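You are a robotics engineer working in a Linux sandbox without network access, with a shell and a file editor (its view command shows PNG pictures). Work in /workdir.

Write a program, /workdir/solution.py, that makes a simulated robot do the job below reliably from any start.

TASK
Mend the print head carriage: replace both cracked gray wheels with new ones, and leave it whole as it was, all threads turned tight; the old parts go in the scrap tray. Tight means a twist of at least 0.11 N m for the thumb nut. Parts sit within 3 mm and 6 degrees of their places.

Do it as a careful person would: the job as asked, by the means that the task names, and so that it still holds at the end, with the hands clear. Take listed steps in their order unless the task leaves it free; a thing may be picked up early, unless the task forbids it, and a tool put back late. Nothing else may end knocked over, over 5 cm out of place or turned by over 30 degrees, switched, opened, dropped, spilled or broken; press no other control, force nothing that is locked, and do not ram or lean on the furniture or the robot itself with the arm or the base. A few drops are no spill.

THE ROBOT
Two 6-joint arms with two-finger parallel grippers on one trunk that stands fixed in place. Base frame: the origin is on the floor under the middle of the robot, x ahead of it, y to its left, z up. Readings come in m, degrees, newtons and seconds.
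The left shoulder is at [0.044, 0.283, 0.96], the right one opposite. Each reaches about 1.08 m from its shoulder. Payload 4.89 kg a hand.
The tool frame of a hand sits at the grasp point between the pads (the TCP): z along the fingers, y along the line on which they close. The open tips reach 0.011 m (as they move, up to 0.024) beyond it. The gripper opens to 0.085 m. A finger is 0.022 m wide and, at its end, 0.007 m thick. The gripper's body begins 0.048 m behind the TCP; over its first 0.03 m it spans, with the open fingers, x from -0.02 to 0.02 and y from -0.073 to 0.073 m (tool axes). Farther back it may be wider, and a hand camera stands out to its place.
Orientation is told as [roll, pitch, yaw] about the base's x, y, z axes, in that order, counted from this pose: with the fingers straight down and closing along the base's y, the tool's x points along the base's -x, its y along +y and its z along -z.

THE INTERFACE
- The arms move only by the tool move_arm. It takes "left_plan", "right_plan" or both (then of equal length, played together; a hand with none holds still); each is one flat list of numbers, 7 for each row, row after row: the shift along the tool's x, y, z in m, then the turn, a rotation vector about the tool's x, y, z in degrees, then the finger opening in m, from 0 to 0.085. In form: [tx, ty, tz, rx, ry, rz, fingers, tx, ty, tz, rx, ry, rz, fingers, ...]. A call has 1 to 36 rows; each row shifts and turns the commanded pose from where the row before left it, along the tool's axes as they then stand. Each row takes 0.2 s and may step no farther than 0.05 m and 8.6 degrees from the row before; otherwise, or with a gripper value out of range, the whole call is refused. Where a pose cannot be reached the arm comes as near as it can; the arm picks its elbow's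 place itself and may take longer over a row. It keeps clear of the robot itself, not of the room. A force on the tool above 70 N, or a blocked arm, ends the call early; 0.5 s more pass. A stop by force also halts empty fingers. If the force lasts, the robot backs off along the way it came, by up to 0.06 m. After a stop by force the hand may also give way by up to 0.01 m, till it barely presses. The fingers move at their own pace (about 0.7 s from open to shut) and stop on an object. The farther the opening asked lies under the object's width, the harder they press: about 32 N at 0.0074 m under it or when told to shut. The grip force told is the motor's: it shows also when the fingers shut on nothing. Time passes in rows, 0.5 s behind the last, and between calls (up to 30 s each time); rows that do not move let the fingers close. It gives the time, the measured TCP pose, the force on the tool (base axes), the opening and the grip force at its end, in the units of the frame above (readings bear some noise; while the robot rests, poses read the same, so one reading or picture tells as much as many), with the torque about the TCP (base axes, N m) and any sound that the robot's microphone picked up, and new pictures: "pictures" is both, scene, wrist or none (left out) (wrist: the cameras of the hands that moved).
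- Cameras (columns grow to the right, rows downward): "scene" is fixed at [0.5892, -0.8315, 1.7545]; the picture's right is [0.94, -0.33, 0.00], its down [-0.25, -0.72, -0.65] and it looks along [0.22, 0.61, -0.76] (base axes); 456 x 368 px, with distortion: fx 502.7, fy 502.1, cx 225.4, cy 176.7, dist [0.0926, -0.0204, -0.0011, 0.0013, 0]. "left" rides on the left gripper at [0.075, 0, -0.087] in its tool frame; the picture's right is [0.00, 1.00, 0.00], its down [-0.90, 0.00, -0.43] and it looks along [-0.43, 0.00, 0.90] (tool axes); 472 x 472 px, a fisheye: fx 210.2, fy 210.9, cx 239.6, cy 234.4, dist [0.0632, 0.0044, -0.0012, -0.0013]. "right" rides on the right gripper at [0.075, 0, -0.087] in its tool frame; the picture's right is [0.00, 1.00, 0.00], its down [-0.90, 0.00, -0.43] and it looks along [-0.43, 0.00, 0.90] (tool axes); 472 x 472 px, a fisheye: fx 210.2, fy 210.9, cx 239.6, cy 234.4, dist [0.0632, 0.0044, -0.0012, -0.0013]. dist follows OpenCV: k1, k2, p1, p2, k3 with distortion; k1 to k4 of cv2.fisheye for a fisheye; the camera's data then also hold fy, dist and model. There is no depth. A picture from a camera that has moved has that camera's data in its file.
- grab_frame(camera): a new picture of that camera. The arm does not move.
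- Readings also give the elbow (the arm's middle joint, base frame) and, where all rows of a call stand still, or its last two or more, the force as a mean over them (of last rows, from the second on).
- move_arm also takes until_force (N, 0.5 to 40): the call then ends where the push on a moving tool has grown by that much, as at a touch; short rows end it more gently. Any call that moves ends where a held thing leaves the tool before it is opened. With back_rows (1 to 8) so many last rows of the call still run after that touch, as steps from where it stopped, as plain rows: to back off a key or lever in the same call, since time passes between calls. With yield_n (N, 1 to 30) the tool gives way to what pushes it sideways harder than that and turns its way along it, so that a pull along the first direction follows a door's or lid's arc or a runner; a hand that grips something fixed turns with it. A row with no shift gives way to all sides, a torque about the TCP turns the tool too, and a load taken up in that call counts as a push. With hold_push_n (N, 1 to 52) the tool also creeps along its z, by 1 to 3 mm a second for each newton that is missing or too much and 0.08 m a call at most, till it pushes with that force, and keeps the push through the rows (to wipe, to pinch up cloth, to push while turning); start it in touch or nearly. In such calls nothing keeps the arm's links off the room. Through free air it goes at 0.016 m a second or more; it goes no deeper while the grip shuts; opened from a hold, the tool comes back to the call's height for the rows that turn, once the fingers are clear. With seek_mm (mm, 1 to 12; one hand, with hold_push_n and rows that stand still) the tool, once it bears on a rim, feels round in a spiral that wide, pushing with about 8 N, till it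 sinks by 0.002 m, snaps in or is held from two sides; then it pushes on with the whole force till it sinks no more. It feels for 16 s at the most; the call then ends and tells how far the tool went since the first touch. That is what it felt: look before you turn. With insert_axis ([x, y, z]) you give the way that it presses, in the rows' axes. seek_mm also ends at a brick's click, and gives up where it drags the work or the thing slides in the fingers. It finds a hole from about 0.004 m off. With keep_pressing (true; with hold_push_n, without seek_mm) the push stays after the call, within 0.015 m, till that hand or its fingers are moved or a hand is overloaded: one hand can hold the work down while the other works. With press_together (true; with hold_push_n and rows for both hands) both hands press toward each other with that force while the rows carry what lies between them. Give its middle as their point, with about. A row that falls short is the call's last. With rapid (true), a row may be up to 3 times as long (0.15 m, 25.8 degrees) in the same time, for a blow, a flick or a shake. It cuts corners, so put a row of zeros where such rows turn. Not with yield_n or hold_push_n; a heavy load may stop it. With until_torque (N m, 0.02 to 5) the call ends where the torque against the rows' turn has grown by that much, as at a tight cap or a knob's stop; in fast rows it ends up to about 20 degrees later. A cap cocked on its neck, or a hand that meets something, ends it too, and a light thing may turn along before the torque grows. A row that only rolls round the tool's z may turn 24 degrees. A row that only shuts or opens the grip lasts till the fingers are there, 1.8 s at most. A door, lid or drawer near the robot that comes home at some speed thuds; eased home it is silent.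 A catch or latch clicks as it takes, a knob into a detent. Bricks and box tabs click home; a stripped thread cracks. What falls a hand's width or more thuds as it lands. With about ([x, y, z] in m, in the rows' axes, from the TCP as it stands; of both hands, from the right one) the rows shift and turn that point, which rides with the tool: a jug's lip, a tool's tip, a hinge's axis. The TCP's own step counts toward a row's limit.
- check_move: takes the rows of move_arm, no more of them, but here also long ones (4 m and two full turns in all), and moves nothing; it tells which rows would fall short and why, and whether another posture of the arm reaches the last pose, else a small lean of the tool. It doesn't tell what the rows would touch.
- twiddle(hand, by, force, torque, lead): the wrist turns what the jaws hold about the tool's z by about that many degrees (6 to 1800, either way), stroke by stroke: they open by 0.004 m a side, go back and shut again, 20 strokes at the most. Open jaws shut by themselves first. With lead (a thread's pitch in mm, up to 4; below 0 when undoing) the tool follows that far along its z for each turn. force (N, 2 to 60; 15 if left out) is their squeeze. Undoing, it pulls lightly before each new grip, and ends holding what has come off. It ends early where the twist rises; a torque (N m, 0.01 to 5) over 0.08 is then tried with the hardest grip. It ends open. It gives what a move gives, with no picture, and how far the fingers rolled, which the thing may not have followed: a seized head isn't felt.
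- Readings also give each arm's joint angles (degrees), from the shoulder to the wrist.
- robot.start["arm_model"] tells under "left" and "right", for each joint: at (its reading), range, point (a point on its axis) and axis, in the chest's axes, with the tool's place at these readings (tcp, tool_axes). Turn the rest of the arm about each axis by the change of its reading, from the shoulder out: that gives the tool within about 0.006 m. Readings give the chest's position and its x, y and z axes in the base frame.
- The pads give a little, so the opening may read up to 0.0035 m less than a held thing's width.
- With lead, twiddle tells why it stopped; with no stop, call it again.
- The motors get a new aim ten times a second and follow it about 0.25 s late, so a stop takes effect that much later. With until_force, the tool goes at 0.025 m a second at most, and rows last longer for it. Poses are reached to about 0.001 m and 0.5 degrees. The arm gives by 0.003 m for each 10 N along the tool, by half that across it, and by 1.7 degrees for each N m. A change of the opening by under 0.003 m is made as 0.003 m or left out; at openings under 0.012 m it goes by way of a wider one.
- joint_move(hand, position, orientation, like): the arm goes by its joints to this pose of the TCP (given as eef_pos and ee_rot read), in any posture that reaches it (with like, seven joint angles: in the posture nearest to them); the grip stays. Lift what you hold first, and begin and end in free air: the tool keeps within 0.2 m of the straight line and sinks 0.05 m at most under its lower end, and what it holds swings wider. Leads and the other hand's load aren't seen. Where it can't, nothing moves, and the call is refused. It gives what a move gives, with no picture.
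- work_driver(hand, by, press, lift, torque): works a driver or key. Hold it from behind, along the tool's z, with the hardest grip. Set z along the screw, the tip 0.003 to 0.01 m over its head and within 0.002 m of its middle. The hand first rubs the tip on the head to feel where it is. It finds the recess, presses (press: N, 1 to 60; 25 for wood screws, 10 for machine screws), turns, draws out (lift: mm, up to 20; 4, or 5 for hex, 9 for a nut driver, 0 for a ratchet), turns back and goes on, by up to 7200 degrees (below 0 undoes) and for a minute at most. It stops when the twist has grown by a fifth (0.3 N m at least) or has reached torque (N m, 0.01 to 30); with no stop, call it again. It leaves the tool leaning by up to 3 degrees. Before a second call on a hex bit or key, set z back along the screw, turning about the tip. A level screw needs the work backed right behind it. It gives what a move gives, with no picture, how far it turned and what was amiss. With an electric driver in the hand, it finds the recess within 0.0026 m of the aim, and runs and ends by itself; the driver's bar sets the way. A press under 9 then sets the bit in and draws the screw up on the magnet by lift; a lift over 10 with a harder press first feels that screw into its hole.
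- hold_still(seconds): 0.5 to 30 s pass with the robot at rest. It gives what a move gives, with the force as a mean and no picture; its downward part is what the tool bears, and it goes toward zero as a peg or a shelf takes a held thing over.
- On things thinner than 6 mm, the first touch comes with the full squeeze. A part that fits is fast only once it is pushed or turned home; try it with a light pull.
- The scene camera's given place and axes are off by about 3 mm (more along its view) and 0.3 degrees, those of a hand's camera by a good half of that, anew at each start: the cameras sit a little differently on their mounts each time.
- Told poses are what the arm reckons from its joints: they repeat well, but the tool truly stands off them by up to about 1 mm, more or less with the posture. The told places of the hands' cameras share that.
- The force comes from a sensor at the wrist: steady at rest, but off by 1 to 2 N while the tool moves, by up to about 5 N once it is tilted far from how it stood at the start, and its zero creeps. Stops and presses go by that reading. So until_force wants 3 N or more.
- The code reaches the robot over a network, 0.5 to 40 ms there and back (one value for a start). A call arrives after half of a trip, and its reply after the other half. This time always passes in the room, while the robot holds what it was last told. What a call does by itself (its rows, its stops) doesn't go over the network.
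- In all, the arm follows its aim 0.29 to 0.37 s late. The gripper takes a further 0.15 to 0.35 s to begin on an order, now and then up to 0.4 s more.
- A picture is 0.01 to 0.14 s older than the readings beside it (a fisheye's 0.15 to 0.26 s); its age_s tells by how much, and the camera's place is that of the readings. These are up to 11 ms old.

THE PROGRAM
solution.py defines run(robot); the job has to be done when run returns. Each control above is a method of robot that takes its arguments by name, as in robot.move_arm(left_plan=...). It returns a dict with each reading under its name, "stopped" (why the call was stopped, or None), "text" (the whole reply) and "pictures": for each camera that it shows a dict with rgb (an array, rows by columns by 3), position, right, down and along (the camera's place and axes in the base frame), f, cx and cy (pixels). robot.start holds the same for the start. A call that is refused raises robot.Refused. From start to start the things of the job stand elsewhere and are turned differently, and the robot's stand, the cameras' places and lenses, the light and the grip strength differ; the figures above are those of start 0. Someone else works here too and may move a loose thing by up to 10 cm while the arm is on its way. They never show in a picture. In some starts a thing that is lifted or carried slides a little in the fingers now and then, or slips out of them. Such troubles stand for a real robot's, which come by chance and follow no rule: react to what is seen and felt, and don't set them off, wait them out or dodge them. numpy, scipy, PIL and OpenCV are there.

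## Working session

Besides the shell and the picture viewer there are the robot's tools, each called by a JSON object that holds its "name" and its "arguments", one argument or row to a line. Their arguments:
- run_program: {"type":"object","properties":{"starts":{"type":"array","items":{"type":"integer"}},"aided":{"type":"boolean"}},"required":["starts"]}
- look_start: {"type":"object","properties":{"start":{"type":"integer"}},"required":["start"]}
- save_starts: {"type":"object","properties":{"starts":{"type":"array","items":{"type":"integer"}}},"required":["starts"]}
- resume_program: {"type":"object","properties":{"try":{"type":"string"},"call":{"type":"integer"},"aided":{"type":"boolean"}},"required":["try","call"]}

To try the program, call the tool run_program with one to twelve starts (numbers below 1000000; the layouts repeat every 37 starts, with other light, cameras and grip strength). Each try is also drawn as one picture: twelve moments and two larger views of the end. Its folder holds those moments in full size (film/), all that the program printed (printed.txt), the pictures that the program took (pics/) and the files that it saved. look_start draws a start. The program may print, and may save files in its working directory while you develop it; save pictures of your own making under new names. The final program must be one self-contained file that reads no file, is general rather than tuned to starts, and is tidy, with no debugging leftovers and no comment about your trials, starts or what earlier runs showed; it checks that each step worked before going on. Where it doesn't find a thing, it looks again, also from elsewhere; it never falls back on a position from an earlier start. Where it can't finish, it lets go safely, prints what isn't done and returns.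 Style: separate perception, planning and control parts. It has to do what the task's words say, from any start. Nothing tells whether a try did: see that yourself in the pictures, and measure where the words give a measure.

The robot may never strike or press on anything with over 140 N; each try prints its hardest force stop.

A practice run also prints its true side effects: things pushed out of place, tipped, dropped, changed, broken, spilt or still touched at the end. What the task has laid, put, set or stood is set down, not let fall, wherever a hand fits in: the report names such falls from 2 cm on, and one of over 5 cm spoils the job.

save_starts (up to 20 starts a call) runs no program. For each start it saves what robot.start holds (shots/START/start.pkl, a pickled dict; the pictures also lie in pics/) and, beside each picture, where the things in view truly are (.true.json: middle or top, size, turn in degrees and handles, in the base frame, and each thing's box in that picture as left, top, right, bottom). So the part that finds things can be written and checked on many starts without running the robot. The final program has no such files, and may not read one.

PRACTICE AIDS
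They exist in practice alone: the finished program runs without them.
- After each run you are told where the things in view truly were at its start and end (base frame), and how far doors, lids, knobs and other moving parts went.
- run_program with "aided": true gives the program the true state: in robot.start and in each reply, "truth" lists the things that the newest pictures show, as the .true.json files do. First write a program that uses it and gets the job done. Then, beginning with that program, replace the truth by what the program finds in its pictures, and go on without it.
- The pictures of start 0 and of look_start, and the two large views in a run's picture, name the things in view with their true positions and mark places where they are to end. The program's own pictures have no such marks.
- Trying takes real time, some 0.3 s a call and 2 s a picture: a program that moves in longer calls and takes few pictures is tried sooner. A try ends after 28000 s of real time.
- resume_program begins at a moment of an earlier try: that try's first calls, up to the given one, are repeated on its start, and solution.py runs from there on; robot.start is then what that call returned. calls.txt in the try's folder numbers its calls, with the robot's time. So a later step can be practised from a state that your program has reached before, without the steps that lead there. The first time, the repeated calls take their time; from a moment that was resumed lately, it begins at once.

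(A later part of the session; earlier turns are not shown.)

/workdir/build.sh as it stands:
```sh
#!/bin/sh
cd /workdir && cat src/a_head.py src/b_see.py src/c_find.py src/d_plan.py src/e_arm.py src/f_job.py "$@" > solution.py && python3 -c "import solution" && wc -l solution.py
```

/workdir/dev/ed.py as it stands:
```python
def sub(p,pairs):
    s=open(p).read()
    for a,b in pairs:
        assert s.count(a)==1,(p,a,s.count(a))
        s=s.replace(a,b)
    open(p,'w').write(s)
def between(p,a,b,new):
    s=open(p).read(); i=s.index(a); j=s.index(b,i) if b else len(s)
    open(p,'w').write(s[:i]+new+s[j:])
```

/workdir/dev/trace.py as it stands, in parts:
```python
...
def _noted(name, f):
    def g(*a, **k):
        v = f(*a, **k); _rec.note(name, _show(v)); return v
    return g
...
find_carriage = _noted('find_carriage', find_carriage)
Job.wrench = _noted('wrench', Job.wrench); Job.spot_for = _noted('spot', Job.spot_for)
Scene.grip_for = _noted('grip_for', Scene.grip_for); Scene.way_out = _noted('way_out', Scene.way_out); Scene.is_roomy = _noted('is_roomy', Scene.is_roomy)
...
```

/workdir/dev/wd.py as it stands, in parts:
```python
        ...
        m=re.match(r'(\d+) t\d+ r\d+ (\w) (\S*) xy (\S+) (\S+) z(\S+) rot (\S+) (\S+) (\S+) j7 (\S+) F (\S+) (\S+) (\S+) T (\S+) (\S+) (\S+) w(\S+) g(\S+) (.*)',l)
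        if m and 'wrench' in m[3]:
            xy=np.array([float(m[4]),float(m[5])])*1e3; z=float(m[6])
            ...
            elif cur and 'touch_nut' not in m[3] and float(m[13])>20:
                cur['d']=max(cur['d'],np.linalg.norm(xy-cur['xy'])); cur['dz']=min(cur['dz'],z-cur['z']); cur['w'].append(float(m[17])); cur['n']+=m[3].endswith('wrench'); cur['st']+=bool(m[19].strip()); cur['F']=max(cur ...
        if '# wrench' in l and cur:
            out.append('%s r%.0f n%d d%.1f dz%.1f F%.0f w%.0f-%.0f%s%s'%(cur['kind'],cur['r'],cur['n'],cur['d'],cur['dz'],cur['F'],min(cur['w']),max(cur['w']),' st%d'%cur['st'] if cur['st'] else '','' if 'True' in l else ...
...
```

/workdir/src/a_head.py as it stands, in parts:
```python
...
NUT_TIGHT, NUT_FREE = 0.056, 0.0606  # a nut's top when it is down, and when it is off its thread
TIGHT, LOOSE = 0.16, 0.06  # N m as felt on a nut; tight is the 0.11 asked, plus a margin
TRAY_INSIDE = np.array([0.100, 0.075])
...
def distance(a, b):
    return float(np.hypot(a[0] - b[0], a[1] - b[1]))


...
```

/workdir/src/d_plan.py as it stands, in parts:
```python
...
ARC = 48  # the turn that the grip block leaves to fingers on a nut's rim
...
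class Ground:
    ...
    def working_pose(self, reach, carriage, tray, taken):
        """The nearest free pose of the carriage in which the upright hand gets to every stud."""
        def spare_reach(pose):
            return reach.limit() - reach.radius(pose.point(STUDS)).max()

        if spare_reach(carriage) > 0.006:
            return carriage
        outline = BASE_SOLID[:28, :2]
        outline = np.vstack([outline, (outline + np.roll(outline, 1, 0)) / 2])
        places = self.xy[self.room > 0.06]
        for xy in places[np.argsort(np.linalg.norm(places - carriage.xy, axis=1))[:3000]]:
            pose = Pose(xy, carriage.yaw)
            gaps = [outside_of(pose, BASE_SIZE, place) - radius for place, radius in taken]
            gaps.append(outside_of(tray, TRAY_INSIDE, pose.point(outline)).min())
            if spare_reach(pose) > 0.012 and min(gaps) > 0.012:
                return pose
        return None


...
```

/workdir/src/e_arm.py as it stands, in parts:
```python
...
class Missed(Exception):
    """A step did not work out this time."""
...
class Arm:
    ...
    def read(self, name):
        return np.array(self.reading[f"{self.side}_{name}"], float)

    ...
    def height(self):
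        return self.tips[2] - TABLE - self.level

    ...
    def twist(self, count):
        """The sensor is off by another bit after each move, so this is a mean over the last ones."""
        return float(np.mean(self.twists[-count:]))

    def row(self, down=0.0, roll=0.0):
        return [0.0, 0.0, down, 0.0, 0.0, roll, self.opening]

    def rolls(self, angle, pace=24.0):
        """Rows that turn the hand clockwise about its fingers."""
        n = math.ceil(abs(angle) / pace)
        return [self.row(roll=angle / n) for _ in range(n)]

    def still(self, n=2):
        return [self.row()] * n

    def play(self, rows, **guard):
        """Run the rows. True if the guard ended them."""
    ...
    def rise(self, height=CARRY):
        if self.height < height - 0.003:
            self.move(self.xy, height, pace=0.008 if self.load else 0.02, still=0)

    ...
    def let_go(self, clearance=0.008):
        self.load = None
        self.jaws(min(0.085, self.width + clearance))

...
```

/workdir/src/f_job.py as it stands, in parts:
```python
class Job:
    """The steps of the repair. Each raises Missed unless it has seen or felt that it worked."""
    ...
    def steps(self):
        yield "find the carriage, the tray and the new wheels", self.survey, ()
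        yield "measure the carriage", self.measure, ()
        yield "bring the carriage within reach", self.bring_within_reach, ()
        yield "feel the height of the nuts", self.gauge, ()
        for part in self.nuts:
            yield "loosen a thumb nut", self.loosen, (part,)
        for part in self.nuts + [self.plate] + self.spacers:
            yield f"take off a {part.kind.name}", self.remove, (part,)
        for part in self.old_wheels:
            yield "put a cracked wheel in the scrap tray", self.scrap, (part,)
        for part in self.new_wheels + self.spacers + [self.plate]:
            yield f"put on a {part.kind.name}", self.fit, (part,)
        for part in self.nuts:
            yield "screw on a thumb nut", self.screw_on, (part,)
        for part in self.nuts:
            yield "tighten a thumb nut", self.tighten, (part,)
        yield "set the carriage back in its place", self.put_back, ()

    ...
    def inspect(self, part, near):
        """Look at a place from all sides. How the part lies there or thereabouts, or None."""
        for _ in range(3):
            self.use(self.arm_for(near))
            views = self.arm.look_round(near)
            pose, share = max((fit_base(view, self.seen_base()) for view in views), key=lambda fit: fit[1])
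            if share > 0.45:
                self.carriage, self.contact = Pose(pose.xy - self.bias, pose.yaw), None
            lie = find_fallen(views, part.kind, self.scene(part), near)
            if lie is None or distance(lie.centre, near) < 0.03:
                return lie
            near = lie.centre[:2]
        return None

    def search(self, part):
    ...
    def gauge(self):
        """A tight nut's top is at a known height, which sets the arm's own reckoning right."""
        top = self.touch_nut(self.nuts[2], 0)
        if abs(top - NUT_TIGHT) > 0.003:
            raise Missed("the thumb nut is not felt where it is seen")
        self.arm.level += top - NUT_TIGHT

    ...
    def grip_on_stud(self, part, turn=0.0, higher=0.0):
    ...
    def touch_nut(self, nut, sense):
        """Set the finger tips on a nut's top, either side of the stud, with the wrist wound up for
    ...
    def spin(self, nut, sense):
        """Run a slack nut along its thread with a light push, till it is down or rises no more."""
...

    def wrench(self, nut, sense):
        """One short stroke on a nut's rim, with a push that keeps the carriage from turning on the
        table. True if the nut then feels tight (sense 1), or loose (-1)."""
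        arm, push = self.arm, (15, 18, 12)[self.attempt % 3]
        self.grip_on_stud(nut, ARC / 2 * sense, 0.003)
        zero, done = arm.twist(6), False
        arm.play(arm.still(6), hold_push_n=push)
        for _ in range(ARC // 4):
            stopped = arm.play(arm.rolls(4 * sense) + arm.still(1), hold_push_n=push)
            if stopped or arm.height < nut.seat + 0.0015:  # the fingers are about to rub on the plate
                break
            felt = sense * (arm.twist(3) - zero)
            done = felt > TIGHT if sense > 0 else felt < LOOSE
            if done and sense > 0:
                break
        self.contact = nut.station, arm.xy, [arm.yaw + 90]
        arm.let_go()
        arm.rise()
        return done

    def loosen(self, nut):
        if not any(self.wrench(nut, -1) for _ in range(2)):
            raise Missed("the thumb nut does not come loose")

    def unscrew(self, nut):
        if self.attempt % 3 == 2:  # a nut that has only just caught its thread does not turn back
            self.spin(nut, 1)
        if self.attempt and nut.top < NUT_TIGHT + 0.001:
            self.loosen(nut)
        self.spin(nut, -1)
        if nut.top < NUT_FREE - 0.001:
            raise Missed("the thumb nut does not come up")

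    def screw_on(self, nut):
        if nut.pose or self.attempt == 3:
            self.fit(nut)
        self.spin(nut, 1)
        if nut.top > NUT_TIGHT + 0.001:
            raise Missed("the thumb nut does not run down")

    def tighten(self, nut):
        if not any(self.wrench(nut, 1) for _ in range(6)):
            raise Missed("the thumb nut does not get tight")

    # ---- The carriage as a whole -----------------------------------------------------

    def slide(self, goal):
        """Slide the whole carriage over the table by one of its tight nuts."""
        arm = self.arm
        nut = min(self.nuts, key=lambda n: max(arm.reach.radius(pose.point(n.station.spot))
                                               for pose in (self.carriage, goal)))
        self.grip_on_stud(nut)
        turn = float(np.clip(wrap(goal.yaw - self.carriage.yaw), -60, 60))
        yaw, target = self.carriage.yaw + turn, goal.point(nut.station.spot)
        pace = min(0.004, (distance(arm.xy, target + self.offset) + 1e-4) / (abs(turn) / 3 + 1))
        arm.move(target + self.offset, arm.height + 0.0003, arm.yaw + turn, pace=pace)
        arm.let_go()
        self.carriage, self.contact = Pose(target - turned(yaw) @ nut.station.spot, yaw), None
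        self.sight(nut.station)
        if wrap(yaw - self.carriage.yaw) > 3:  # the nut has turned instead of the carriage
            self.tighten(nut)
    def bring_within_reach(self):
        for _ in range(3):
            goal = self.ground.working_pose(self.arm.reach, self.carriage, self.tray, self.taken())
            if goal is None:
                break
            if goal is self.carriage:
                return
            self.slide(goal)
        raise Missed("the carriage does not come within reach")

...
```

```bash
cd /workdir; python - <<'E'
import sys; sys.path.insert(0,'dev')
from ed import *
sub('src/a_head.py',[("TIGHT, LOOSE = 0.16, 0.06","TIGHT, LOOSE = 0.16, 0.07")])
sub('src/f_job.py',[
('''        for part in self.nuts:
            yield "loosen a thumb nut", self.loosen, (part,)
''',''),
('''        yield "feel the height of the nuts", self.gauge, ()
''','''        yield "feel where the nuts are", self.gauge, ()
'''),
('''            yield "tighten a thumb nut"''','''            yield "keep the carriage within reach", self.bring_within_reach, ()
            yield "tighten a thumb nut"'''),
('''        """A tight nut's top is at a known height, which sets the arm's own reckoning right."""
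''','''        """Set the arm's own reckoning right: a grip on each nut tells how far it is off sideways,
        and a tight nut's top is at a known height."""
        for nut in self.nuts:
            self.grip_on_stud(nut, higher=0.004)
            self.arm.let_go()
'''),
])
between('src/f_job.py','    def wrench(self','    def screw_on(self','''    def loosen(self, nut):
        """Turn a tight nut back by its top, with a push hard enough to hold the carriage still on the
        table. True if it then feels loose."""
        arm, push = self.arm, 40 + 4 * min(self.attempt, 3)
        top = self.touch_nut(nut, -1)
        xy, zero, loose = arm.xy, arm.twist(5), False
        arm.play(arm.still(8), hold_push_n=push)
        for k in range(8):
            stopped = arm.play(arm.rolls(-12) + arm.still(1), hold_push_n=push)
            if stopped or distance(arm.xy, xy) > 0.004 or arm.height < top - 0.0012:
                break  # the finger tips are wandering off the nut
            loose = k >= 3 and zero - arm.twist(2) < LOOSE
            if loose:
                break
        arm.play([arm.row(-0.0002 * push - 0.003)] * 2)
        return loose

    def wrench(self, nut):
        """One short stroke on a nut's rim. The push that holds the carriage grows with the twist.
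        True if the nut then feels tight."""
        arm, push = self.arm, (14, 17, 12)[self.attempt % 3]
        self.grip_on_stud(nut, ARC / 2, 0.004)
        zero, felt = arm.twist(6), 0.0
        arm.play(arm.still(6), hold_push_n=push)
        for _ in range(ARC // 4):
            stopped = arm.play(arm.rolls(4) + arm.still(1), hold_push_n=push)
            if stopped or arm.height < nut.seat + 0.0015:
                break  # the fingers have slid down the rim, and would rub on the plate
            felt = arm.twist(3) - zero
            if felt > TIGHT:
                break
            push += 1 if felt > 0.11 else 0
        self.contact = nut.station, arm.xy, [arm.yaw + 90]
        arm.let_go()
        arm.rise()
        return felt > TIGHT

    def unscrew(self, nut):
        if self.attempt % 3 == 2:  # a nut that has only just caught its thread does not turn back
            self.spin(nut, 1)
        if nut.top < NUT_TIGHT + 0.001 and not any(self.loosen(nut) for _ in range(2)):
            raise Missed("the thumb nut does not come loose")
        self.spin(nut, -1)
        if nut.top < NUT_FREE - 0.001:
            raise Missed("the thumb nut does not come up")

''')
sub('src/f_job.py',[("if not any(self.wrench(nut, 1) for _ in range(6)):","if not any(self.wrench(nut) for _ in range(6)):")])
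sub('dev/trace.py',[("Job.wrench = _noted('wrench', Job.wrench);","Job.wrench = _noted('wrench', Job.wrench); Job.loosen = _noted('loosen', Job.loosen);")])
s=open('dev/wd.py').read().replace("'wrench' in m[3]","'loosen' in m[3]").replace("endswith('wrench')","endswith('loosen')").replace("'# wrench'","'# loosen'"); open('dev/wd.py','w').write(s)
E
sed -n '/def gauge/,/def seen_base/p;/def screw_on/,/def slide/p' src/f_job.py
cat > dev/x_grip.py <<'E'

def _steps(self):
    yield "survey", self.survey, ()
    yield "measure", self.measure, ()
    yield "reach", self.bring_within_reach, ()
    yield "gauge", self.gauge, ()
    def exp(nut):
        self.unscrew(nut); self.grip_on_stud(nut); self.arm.let_go(); self.arm.rise(); self.screw_on(nut)
    for nut in self.nuts: yield "exp", exp, (nut,)
    for nut in self.nuts:
        yield "reach", self.bring_within_reach, ()
        yield "t", self.tighten, (nut,)
    yield "back", self.put_back, ()
Job.steps = _steps
E
./build.sh dev/trace.py
```

```text
    def gauge(self):
        """Set the arm's own reckoning right: a grip on each nut tells how far it is off sideways,
        and a tight nut's top is at a known height."""
        for nut in self.nuts:
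            self.grip_on_stud(nut, higher=0.004)
            self.arm.let_go()
        top = self.touch_nut(self.nuts[2], 0)
        if abs(top - NUT_TIGHT) > 0.003:
            raise Missed("the thumb nut is not felt where it is seen")
        self.arm.level += top - NUT_TIGHT

    def seen_base(self):
    def screw_on(self, nut):
        if nut.pose or self.attempt == 3:
            self.fit(nut)
        self.spin(nut, 1)
        if nut.top > NUT_TIGHT + 0.001:
            raise Missed("the thumb nut does not run down")

    def tighten(self, nut):
        if not any(self.wrench(nut) for _ in range(6)):
            raise Missed("the thumb nut does not get tight")

    # ---- The carriage as a whole -----------------------------------------------------

    def slide(self, goal):
1831 solution.py
```

```bash
cd /workdir; python - <<'E'
import sys; sys.path.insert(0,'dev')
from ed import *
sub('src/f_job.py',[('''            if goal is None:
                break
            if goal is self.carriage:
                return
            self.slide(goal)
''','''            if goal is None:
                return
            self.slide(goal)
''')])
sub('src/d_plan.py',[('''        """The nearest free pose of the carriage in which the upright hand gets to every stud."""''',
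'''        """The nearest free pose of the carriage in which the upright hand gets to every stud. None
        if it may as well stay where it is."""'''),
("            return carriage\n","            return None\n")])
E
./build.sh dev/trace.py
```

```text
1830 solution.py
```

{"name": "run_program", "arguments": {
  "starts": [64,60,41,24,29,30,33,34,48,55,72,73],
  "aided": true
}}

```text
start 64: the program ran to its end; ended at 849 s after 500 calls; force stops 0; side effects: none; picture: runs/025_start64/film.png
truly, at the start (base frame, m): print head carriage middle [0.847, 0.032, 0.769], turned -7.0 degrees; roller wheel middle [0.808, 0.305, 0.745], turned 48.0 degrees; roller wheel middle [0.905, 0.257, 0.745], turned -100.0 degrees; roller wheel middle [0.845, 0.011, 0.764], turned -7.0 degrees; front plate middle [0.847, 0.032, 0.79], turned -7.0 degrees; thumb nut middle [0.821, 0.055, 0.79], turned -7.0 degrees; thumb nut middle [0.877, 0.049, 0.79], turned -7.0 degrees; thumb nut middle [0.845, 0.011, 0.79], turned -7.0 degrees; cracked gray wheel middle [0.821, 0.055, 0.764], turned -7.0 degrees; scrap tray inside top [0.94, -0.09, 0.744], turned -90.0 degrees
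truly, at the end (base frame, m): 
[186] Trying again: the thumb nut does not come loose
[414] Trying again: the cracked wheel slipped out of the fingers
[435] Trying again: something is in the way of the hand
[448] Trying again: something is in the way of the hand
[464] Trying again: something is in the way of the hand
[480] Trying again: something is in the way of the hand
[496] Trying again: something is in the way of the hand
[500] Not done: put a cracked wheel in the scrap tray; put a cracked wheel in the scrap tray; put on a new wheel; put on a new wheel; put on a spacer; put on a spacer; put on a front plate; screw on a thumb nut; screw on a thumb nut; screw on a thumb nut; keep the carriage within reach; tighten a thumb nut; keep the carriage within reach; tighten a thumb nut; keep the carriage within reach; tighten a thumb nut; set the carriage back in its place

start 60: the program ran to its end; ended at 1576 s after 897 calls; force stops 0; side effects: none; picture: runs/025_start60/film.png
truly, at the start (base frame, m): print head carriage middle [0.855, 0.17, 0.769], turned -72.0 degrees; roller wheel middle [0.964, 0.39, 0.745], turned 169.0 degrees; aluminum spacer middle [0.866, 0.203, 0.775], turned -72.0 degrees; roller wheel middle [0.977, 0.162, 0.745], turned 77.0 degrees; roller wheel middle [0.835, 0.164, 0.764], turned -72.0 degrees; aluminum spacer middle [0.835, 0.164, 0.775], turned -72.0 degrees; front plate middle [0.855, 0.17, 0.79], turned -72.0 degrees; thumb nut middle [0.866, 0.203, 0.79], turned -72.0 degrees; thumb nut middle [0.882, 0.15, 0.79], turned -72.0 degrees; thumb nut middle [0.835, 0.164, 0.79], turned -72.0 degrees; cracked gray wheel middle [0.866, 0.203, 0.764], turned -72.0 degrees; scrap tray inside top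 [0.94, -0.14, 0.744], turned -90.0 degrees
truly, at the end (base frame, m): print head carriage middle [0.855, 0.17, 0.769], turned -72.0 degrees; roller wheel middle [0.883, 0.149, 0.764], turned 62.0 degrees; aluminum spacer middle [0.866, 0.203, 0.775], turned -113.0 degrees; roller wheel middle [0.866, 0.203, 0.764], turned -47.0 degrees; roller wheel middle [0.835, 0.164, 0.764], turned -71.0 degrees; front plate middle [0.855, 0.17, 0.79], turned -73.0 degrees; thumb nut middle [0.866, 0.203, 0.79], turned -105.0 degrees; thumb nut middle [0.883, 0.149, 0.791], turned -5.0 degrees; thumb nut middle [0.836, 0.164, 0.79], turned 21.0 degrees; cracked gray wheel middle [0.929, -0.144, 0.749], turned 178.0 degrees; cracked gray wheel middle [0.957, -0.139, 0.749], turned 146.0 degrees; scrap tray inside top [0.94, -0.14, 0.744], turned -90.0 degrees
[897] The carriage is mended.

start 41: the program ran to its end; ended at 1351 s after 790 calls; force stops 0; side effects: none; picture: runs/025_start41/film.png
truly, at the start (base frame, m): print head carriage middle [0.899, 0.201, 0.769], turned -97.0 degrees; roller wheel middle [0.762, 0.275, 0.745], turned 50.0 degrees; roller wheel middle [0.82, 0.294, 0.745], turned -155.0 degrees; roller wheel middle [0.878, 0.204, 0.764], turned -97.0 degrees; front plate middle [0.898, 0.201, 0.79], turned -97.0 degrees; thumb nut middle [0.922, 0.227, 0.79], turned -97.0 degrees; thumb nut middle [0.915, 0.171, 0.79], turned -97.0 degrees; thumb nut middle [0.878, 0.204, 0.79], turned -97.0 degrees; cracked gray wheel middle [0.922, 0.227, 0.764], turned -97.0 degrees; scrap tray inside top [0.755, 0.168, 0.744], turned 114.0 degrees; scrap tray middle [0.755, 0.168, 0.751], turned 114.0 degrees
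truly, at the end (base frame, m): print head carriage middle [0.898, 0.202, 0.769], turned -97.0 degrees; roller wheel middle [0.921, 0.227, 0.764], turned 75.0 degrees; roller wheel middle [0.915, 0.172, 0.764], turned 80.0 degrees; roller wheel middle [0.878, 0.204, 0.764], turned -97.0 degrees; front plate middle [0.898, 0.202, 0.79], turned -96.0 degrees; thumb nut middle [0.921, 0.227, 0.79], turned 163.0 degrees; thumb nut middle [0.915, 0.172, 0.791], turned -98.0 degrees; thumb nut middle [0.878, 0.204, 0.79], turned 152.0 degrees; cracked gray wheel middle [0.743, 0.169, 0.749], turned -173.0 degrees; cracked gray wheel middle [0.77, 0.165, 0.749], turned -24.0 degrees; scrap tray inside top [0.755, 0.168, 0.744], turned 114.0 degrees
[790] The carriage is mended.

start 24: the program ran to its end; ended at 1366 s after 811 calls; force stops 0; side effects: none; picture: runs/025_start24/film.png
truly, at the start (base frame, m): print head carriage middle [0.843, 0.082, 0.769], turned -133.0 degrees; roller wheel middle [0.807, 0.326, 0.745], turned -111.0 degrees; roller wheel middle [0.835, 0.46, 0.745], turned -37.0 degrees; aluminum spacer middle [0.838, 0.048, 0.775], turned -133.0 degrees; roller wheel middle [0.828, 0.096, 0.764], turned -133.0 degrees; front plate middle [0.843, 0.082, 0.79], turned -133.0 degrees; thumb nut middle [0.876, 0.089, 0.79], turned -133.0 degrees; thumb nut middle [0.838, 0.048, 0.79], turned -133.0 degrees; thumb nut middle [0.828, 0.096, 0.79], turned -133.0 degrees; cracked gray wheel middle [0.876, 0.089, 0.764], turned -133.0 degrees; cracked gray wheel middle [0.838, 0.048, 0.764], turned -133.0 degrees; scrap tray inside top [0.84, -0.09, 0.744], turned -90.0 degrees; scrap tray middle [0.84, -0.09, 0.751],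 turned -90.0 degrees
truly, at the end (base frame, m): print head carriage middle [0.843, 0.081, 0.769], turned -133.0 degrees; roller wheel middle [0.877, 0.088, 0.764], turned -132.0 degrees; brass spacer middle [0.839, 0.047, 0.754], turned -133.0 degrees; roller wheel middle [0.839, 0.047, 0.764], turned -33.0 degrees; aluminum spacer middle [0.839, 0.047, 0.775], turned 175.0 degrees; roller wheel middle [0.828, 0.095, 0.764], turned -133.0 degrees; front plate middle [0.843, 0.081, 0.79], turned -133.0 degrees; thumb nut middle [0.877, 0.088, 0.79], turned -177.0 degrees; thumb nut middle [0.839, 0.047, 0.791], turned -52.0 degrees; thumb nut middle [0.828, 0.095, 0.79], turned -56.0 degrees; cracked gray wheel middle [0.828, -0.085, 0.749], turned -25.0 degrees; cracked gray wheel middle [0.852, -0.095, 0.749], turned -55.0 degrees; scrap tray inside top [0.84, -0.09, 0.744], turned -90.0 degrees
[209] Trying again: the thumb nut slipped out of the fingers
[811] The carriage is mended.

start 29: the program ran to its end; ended at 1401 s after 800 calls; force stops 0; side effects: none; picture: runs/025_start29/film.png
truly, at the start (base frame, m): print head carriage middle [0.827, 0.142, 0.769], turned -6.0 degrees; roller wheel middle [0.796, 0.236, 0.745], turned 112.0 degrees; roller wheel middle [0.92, 0.244, 0.745], turned -113.0 degrees; roller wheel middle [0.825, 0.122, 0.764], turned -6.0 degrees; front plate middle [0.827, 0.142, 0.79], turned -6.0 degrees; thumb nut middle [0.801, 0.165, 0.79], turned -6.0 degrees; thumb nut middle [0.857, 0.159, 0.79], turned -6.0 degrees; thumb nut middle [0.825, 0.122, 0.79], turned -6.0 degrees; cracked gray wheel middle [0.801, 0.165, 0.764], turned -6.0 degrees; cracked gray wheel middle [0.857, 0.159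, 0.764], turned -6.0 degrees; scrap tray inside top [0.84, -0.04, 0.744], turned -90.0 degrees; scrap tray middle [0.84, -0.04, 0.751], turned -90.0 degrees
truly, at the end (base frame, m): print head carriage middle [0.826, 0.143, 0.769], turned -6.0 degrees; roller wheel middle [0.8, 0.165, 0.764], turned 52.0 degrees; roller wheel middle [0.856, 0.16, 0.764], turned -145.0 degrees; roller wheel middle [0.823, 0.122, 0.764], turned -5.0 degrees; front plate middle [0.825, 0.143, 0.79], turned -6.0 degrees; thumb nut middle [0.8, 0.166, 0.791], turned -87.0 degrees; thumb nut middle [0.855, 0.16, 0.791], turned 99.0 degrees; thumb nut middle [0.824, 0.123, 0.791], turned 144.0 degrees; cracked gray wheel middle [0.829, -0.038, 0.749], turned -6.0 degrees; cracked gray wheel middle [0.854, -0.047, 0.749], turned 128.0 degrees; scrap tray inside top [0.84, -0.04, 0.744], turned -90.0 degrees
[484] Trying again: the fingers missed the front plate
[800] The carriage is mended.

start 30: the program ran to its end; ended at 1372 s after 796 calls; force stops 0; side effects: none; picture: runs/025_start30/film.png
truly, at the start (base frame, m): print head carriage middle [0.682, 0.226, 0.769], turned -115.0 degrees; brass spacer middle [0.712, 0.243, 0.754], turned -115.0 degrees; roller wheel middle [0.796, 0.307, 0.745], turned 124.0 degrees; aluminum spacer middle [0.712, 0.243, 0.775], turned -115.0 degrees; brass spacer middle [0.688, 0.192, 0.754], turned -115.0 degrees; roller wheel middle [0.683, 0.475, 0.745], turned 37.0 degrees; brass spacer middle [0.663, 0.235, 0.754], turned -115.0 degrees; roller wheel middle [0.663, 0.235, 0.764], turned -115.0 degrees; aluminum spacer middle [0.663, 0.235, 0.775], turned -115.0 degrees; front plate middle [0.682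, 0.226, 0.79], turned -115.0 degrees; thumb nut middle [0.712, 0.243, 0.79], turned -115.0 degrees; thumb nut middle [0.688, 0.192, 0.79], turned -115.0 degrees; thumb nut middle [0.663, 0.235, 0.79], turned -115.0 degrees; cracked gray wheel middle [0.712, 0.243, 0.764], turned -115.0 degrees; cracked gray wheel middle [0.688, 0.192, 0.764], turned -115.0 degrees; scrap tray inside top [0.835, 0.088, 0.744], turned 2.0 degrees
truly, at the end (base frame, m): print head carriage middle [0.683, 0.226, 0.769], turned -115.0 degrees; brass spacer middle [0.712, 0.244, 0.754], turned -115.0 degrees; roller wheel middle [0.712, 0.244, 0.764], turned 125.0 degrees; aluminum spacer middle [0.712, 0.244, 0.775], turned -153.0 degrees; brass spacer middle [0.689, 0.193, 0.754], turned -115.0 degrees; roller wheel middle [0.689, 0.193, 0.764], turned -123.0 degrees; brass spacer middle [0.664, 0.235, 0.754], turned -113.0 degrees; roller wheel middle [0.664, 0.235, 0.764], turned -113.0 degrees; aluminum spacer middle [0.664, 0.235, 0.775], turned -114.0 degrees; front plate middle [0.683, 0.227, 0.79], turned -114.0 degrees; thumb nut middle [0.713, 0.244, 0.791], turned 123.0 degrees; thumb nut middle [0.689, 0.193, 0.791], turned -17.0 degrees; thumb nut middle [0.664, 0.235, 0.79], turned 49.0 degrees; cracked gray wheel middle [0.825, 0.09, 0.749], turned -178.0 degrees; cracked gray wheel middle [0.853, 0.083, 0.749], turned -30.0 degrees; scrap tray inside top [0.835, 0.088, 0.744], turned 2.0 degrees
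[603] Trying again: the fingers missed the thumb nut
[796] The carriage is mended.

start 33: the program ran to its end; ended at 1295 s after 771 calls; force stops 0; side effects: none; picture: runs/025_start33/film.png
truly, at the start (base frame, m): print head carriage middle [0.761, 0.071, 0.769], turned -84.0 degrees; roller wheel middle [0.904, 0.304, 0.745], turned -49.0 degrees; roller wheel middle [0.876, 0.422, 0.745], turned 65.0 degrees; roller wheel middle [0.741, 0.068, 0.764], turned -84.0 degrees; front plate middle [0.761, 0.07, 0.79], turned -84.0 degrees; thumb nut middle [0.778, 0.1, 0.79], turned -84.0 degrees; thumb nut middle [0.784, 0.045, 0.79], turned -84.0 degrees; thumb nut middle [0.741, 0.068, 0.79], turned -84.0 degrees; cracked gray wheel middle [0.778, 0.1, 0.764], turned -84.0 degrees; cracked gray wheel middle [0.784, 0.045, 0.764], turned -84.0 degrees; scrap tray inside top [0.84, -0.09, 0.744], turned -90.0 degrees; scrap tray middle [0.84, -0.09, 0.751], turned -90.0 degrees
truly, at the end (base frame, m): print head carriage middle [0.76, 0.071, 0.769], turned -84.0 degrees; roller wheel middle [0.778, 0.101, 0.764], turned 162.0 degrees; roller wheel middle [0.783, 0.046, 0.764], turned -56.0 degrees; roller wheel middle [0.74, 0.069, 0.764], turned -84.0 degrees; front plate middle [0.76, 0.071, 0.79], turned -84.0 degrees; thumb nut middle [0.777, 0.101, 0.791], turned -112.0 degrees; thumb nut middle [0.783, 0.046, 0.79], turned 71.0 degrees; thumb nut middle [0.74, 0.069, 0.791], turned -128.0 degrees; cracked gray wheel middle [0.829, -0.087, 0.749], turned -174.0 degrees; cracked gray wheel middle [0.853, -0.099, 0.749], turned 155.0 degrees; scrap tray inside top [0.84, -0.09, 0.744], turned -90.0 degrees
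[408] Trying again: the fingers missed the new wheel
[771] The carriage is mended.

start 34: the program ran to its end; ended at 1539 s after 862 calls; force stops 0; side effects: none; picture: runs/025_start34/film.png
truly, at the start (base frame, m): print head carriage middle [0.769, 0.232, 0.769], turned -57.0 degrees; roller wheel middle [0.859, 0.042, 0.745], turned -31.0 degrees; roller wheel middle [0.915, 0.189, 0.745], turned 43.0 degrees; roller wheel middle [0.752, 0.221, 0.764], turned -57.0 degrees; front plate middle [0.769, 0.232, 0.79], turned -57.0 degrees; thumb nut middle [0.771, 0.267, 0.79], turned -57.0 degrees; thumb nut middle [0.801, 0.22, 0.79], turned -57.0 degrees; thumb nut middle [0.752, 0.221, 0.79], turned -57.0 degrees; cracked gray wheel middle [0.771, 0.267, 0.764], turned -57.0 degrees; cracked gray wheel middle [0.801, 0.22, 0.764], turned -57.0 degrees; scrap tray inside top [0.89, -0.14, 0.744], turned -90.0 degrees; scrap tray middle [0.89, -0.14, 0.751], turned -90.0 degrees
truly, at the end (base frame, m): print head carriage middle [0.768, 0.232, 0.769], turned -57.0 degrees; roller wheel middle [0.8, 0.22, 0.764], turned -100.0 degrees; roller wheel middle [0.77, 0.266, 0.764], turned -69.0 degrees; roller wheel middle [0.751, 0.221, 0.764], turned -57.0 degrees; front plate middle [0.768, 0.232, 0.79], turned -57.0 degrees; thumb nut middle [0.77, 0.266, 0.79], turned 144.0 degrees; thumb nut middle [0.8, 0.219, 0.791], turned 17.0 degrees; thumb nut middle [0.751, 0.221, 0.791], turned 19.0 degrees; cracked gray wheel middle [0.878, -0.144, 0.749], turned -20.0 degrees; cracked gray wheel middle [0.906, -0.138, 0.749], turned -51.0 degrees; scrap tray inside top [0.89, -0.14, 0.744], turned -90.0 degrees
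[862] The carriage is mended.

start 48: the program ran to its end; ended at 1460 s after 837 calls; force stops 0; side effects: none; picture: runs/025_start48/film.png
truly, at the start (base frame, m): print head carriage middle [0.711, -0.089, 0.769], turned -162.0 degrees; brass spacer middle [0.744, -0.099, 0.754], turned -162.0 degrees; roller wheel middle [0.766, 0.161, 0.745], turned -126.0 degrees; brass spacer middle [0.691, -0.116, 0.754], turned -162.0 degrees; roller wheel middle [0.869, 0.051, 0.745], turned -24.0 degrees; aluminum spacer middle [0.691, -0.116, 0.775], turned -162.0 degrees; brass spacer middle [0.705, -0.069, 0.754], turned -162.0 degrees; roller wheel middle [0.705, -0.069, 0.764], turned -162.0 degrees; aluminum spacer middle [0.705, -0.069, 0.775], turned -162.0 degrees; front plate middle [0.711, -0.088, 0.79], turned -162.0 degrees; thumb nut middle [0.744, -0.099, 0.79], turned -162.0 degrees; thumb nut middle [0.691, -0.116, 0.79], turned -162.0 degrees; thumb nut middle [0.705, -0.069, 0.79], turned -162.0 degrees; cracked gray wheel middle [0.744, -0.099, 0.764], turned -162.0 degrees; cracked gray wheel middle [0.691, -0.116, 0.764], turned -162.0 degrees; scrap tray inside top [0.79, -0.24, 0.744], turned -90.0 degrees
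truly, at the end (base frame, m): print head carriage middle [0.711, -0.089, 0.769], turned -162.0 degrees; brass spacer middle [0.744, -0.099, 0.754], turned -161.0 degrees; roller wheel middle [0.744, -0.099, 0.764], turned 162.0 degrees; aluminum spacer middle [0.744, -0.099, 0.775], turned 160.0 degrees; brass spacer middle [0.691, -0.116, 0.754], turned -165.0 degrees; roller wheel middle [0.691, -0.116, 0.764], turned -60.0 degrees; aluminum spacer middle [0.691, -0.116, 0.775], turned 145.0 degrees; brass spacer middle [0.705, -0.069, 0.754], turned -161.0 degrees; roller wheel middle [0.705, -0.069, 0.764], turned -161.0 degrees; aluminum spacer middle [0.705, -0.069, 0.775], turned -161.0 degrees; front plate middle [0.711, -0.088, 0.79], turned -162.0 degrees; thumb nut middle [0.744, -0.099, 0.791], turned -152.0 degrees; thumb nut middle [0.691, -0.116, 0.79], turned -23.0 degrees; thumb nut middle [0.705, -0.069, 0.79], turned -51.0 degrees; cracked gray wheel middle [0.777, -0.242, 0.749], turned -160.0 degrees; cracked gray wheel middle [0.807, -0.238, 0.749], turned 168.0 degrees
[837] The carriage is mended.

start 55: the program ran to its end; ended at 1575 s after 948 calls; force stops 0; side effects: none; picture: runs/025_start55/film.png
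truly, at the start (base frame, m): print head carriage middle [0.861, 0.169, 0.769], turned -93.0 degrees; roller wheel middle [0.761, 0.346, 0.745], turned 102.0 degrees; roller wheel middle [0.968, 0.211, 0.745], turned 102.0 degrees; roller wheel middle [0.84, 0.17, 0.764], turned -93.0 degrees; front plate middle [0.861, 0.169, 0.79], turned -93.0 degrees; thumb nut middle [0.882, 0.196, 0.79], turned -93.0 degrees; thumb nut middle [0.879, 0.14, 0.79], turned -93.0 degrees; thumb nut middle [0.84, 0.17, 0.79], turned -93.0 degrees; cracked gray wheel middle [0.882, 0.196, 0.764], turned -93.0 degrees; scrap tray inside top [0.89, -0.09, 0.744], turned -90.0 degrees; scrap tray middle [0.89, -0.09, 0.751], turned -90.0 degrees
truly, at the end (base frame, m): print head carriage middle [0.862, 0.168, 0.769], turned -93.0 degrees; roller wheel middle [0.88, 0.139, 0.764], turned -26.0 degrees; roller wheel middle [0.883, 0.195, 0.764], turned 132.0 degrees; roller wheel middle [0.841, 0.169, 0.764], turned -94.0 degrees; front plate middle [0.862, 0.168, 0.79], turned -93.0 degrees; thumb nut middle [0.884, 0.195, 0.791], turned 50.0 degrees; thumb nut middle [0.88, 0.139, 0.791], turned -39.0 degrees; thumb nut middle [0.841, 0.169, 0.79], turned -106.0 degrees; cracked gray wheel middle [0.88, -0.095, 0.749], turned 164.0 degrees; cracked gray wheel middle [0.904, -0.087, 0.749], turned 148.0 degrees; scrap tray inside top [0.89, -0.09, 0.744], turned -90.0 degrees
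[948] The carriage is mended.

start 72: the program ran to its end; ended at 1374 s after 777 calls; force stops 0; side effects: none; picture: runs/025_start72/film.png
truly, at the start (base frame, m): print head carriage middle [0.908, 0.129, 0.769], turned -123.0 degrees; roller wheel middle [0.895, 0.288, 0.745], turned 73.0 degrees; roller wheel middle [0.942, 0.372, 0.745], turned -150.0 degrees; roller wheel middle [0.891, 0.14, 0.764], turned -123.0 degrees; front plate middle [0.908, 0.129, 0.79], turned -123.0 degrees; thumb nut middle [0.941, 0.141, 0.79], turned -123.0 degrees; thumb nut middle [0.91, 0.094, 0.79], turned -123.0 degrees; thumb nut middle [0.891, 0.14, 0.79], turned -123.0 degrees; cracked gray wheel middle [0.91, 0.094, 0.764], turned -123.0 degrees; scrap tray inside top [0.813, -0.006, 0.744], turned 5.0 degrees; scrap tray middle [0.813, -0.006, 0.751], turned 5.0 degrees
truly, at the end (base frame, m): print head carriage middle [0.908, 0.129, 0.769], turned -123.0 degrees; roller wheel middle [0.909, 0.095, 0.764], turned 102.0 degrees; roller wheel middle [0.94, 0.142, 0.764], turned -159.0 degrees; roller wheel middle [0.891, 0.141, 0.764], turned -124.0 degrees; front plate middle [0.908, 0.129, 0.79], turned -123.0 degrees; thumb nut middle [0.94, 0.142, 0.791], turned -174.0 degrees; thumb nut middle [0.909, 0.095, 0.79], turned -128.0 degrees; thumb nut middle [0.891, 0.141, 0.791], turned -163.0 degrees; cracked gray wheel middle [0.802, -0.002, 0.749], turned 175.0 degrees; cracked gray wheel middle [0.827, -0.012, 0.749], turned 143.0 degrees; scrap tray inside top [0.813, -0.006, 0.744], turned 5.0 degrees
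[777] The carriage is mended.

start 73: the program ran to its end; ended at 1429 s after 802 calls; force stops 0; side effects: none; picture: runs/025_start73/film.png
truly, at the start (base frame, m): print head carriage middle [0.728, -0.013, 0.769], turned -45.0 degrees; brass spacer middle [0.722, 0.021, 0.754], turned -45.0 degrees; roller wheel middle [0.79, 0.106, 0.745], turned -5.0 degrees; brass spacer middle [0.762, -0.019, 0.754], turned -45.0 degrees; roller wheel middle [0.921, 0.314, 0.745], turned -52.0 degrees; brass spacer middle [0.713, -0.028, 0.754], turned -45.0 degrees; roller wheel middle [0.713, -0.028, 0.764], turned -45.0 degrees; aluminum spacer middle [0.713, -0.028, 0.775], turned -45.0 degrees; front plate middle [0.727, -0.013, 0.79], turned -45.0 degrees; thumb nut middle [0.722, 0.021, 0.79], turned -45.0 degrees; thumb nut middle [0.762, -0.019, 0.79], turned -45.0 degrees; thumb nut middle [0.713, -0.028, 0.79], turned -45.0 degrees; cracked gray wheel middle [0.722, 0.021, 0.764], turned -45.0 degrees; cracked gray wheel middle [0.762, -0.019, 0.764], turned -45.0 degrees; scrap tray inside top [0.84, -0.24, 0.744], turned -90.0 degrees; scrap tray middle [0.84, -0.24, 0.751], turned -90.0 degrees
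truly, at the end (base frame, m): print head carriage middle [0.728, -0.013, 0.769], turned -45.0 degrees; brass spacer middle [0.722, 0.02, 0.754], turned -45.0 degrees; roller wheel middle [0.762, -0.019, 0.764], turned -104.0 degrees; brass spacer middle [0.762, -0.019, 0.754], turned -45.0 degrees; roller wheel middle [0.722, 0.02, 0.764], turned -172.0 degrees; aluminum spacer middle [0.762, -0.019, 0.775], turned -97.0 degrees; brass spacer middle [0.713, -0.028, 0.754], turned -45.0 degrees; roller wheel middle [0.713, -0.028, 0.764], turned -45.0 degrees; aluminum spacer middle [0.713, -0.028, 0.775], turned -46.0 degrees; front plate middle [0.727, -0.014, 0.79], turned -45.0 degrees; thumb nut middle [0.722, 0.021, 0.79], turned 51.0 degrees; thumb nut middle [0.762, -0.019, 0.791], turned 48.0 degrees; thumb nut middle [0.713, -0.028, 0.79], turned 87.0 degrees; cracked gray wheel middle [0.827, -0.241, 0.749], turned 19.0 degrees; cracked gray wheel middle [0.857, -0.239, 0.749], turned -12.0 degrees; scrap tray inside top [0.84, -0.24, 0.744], turned -90.0 degrees
[802] The carriage is mended.
```

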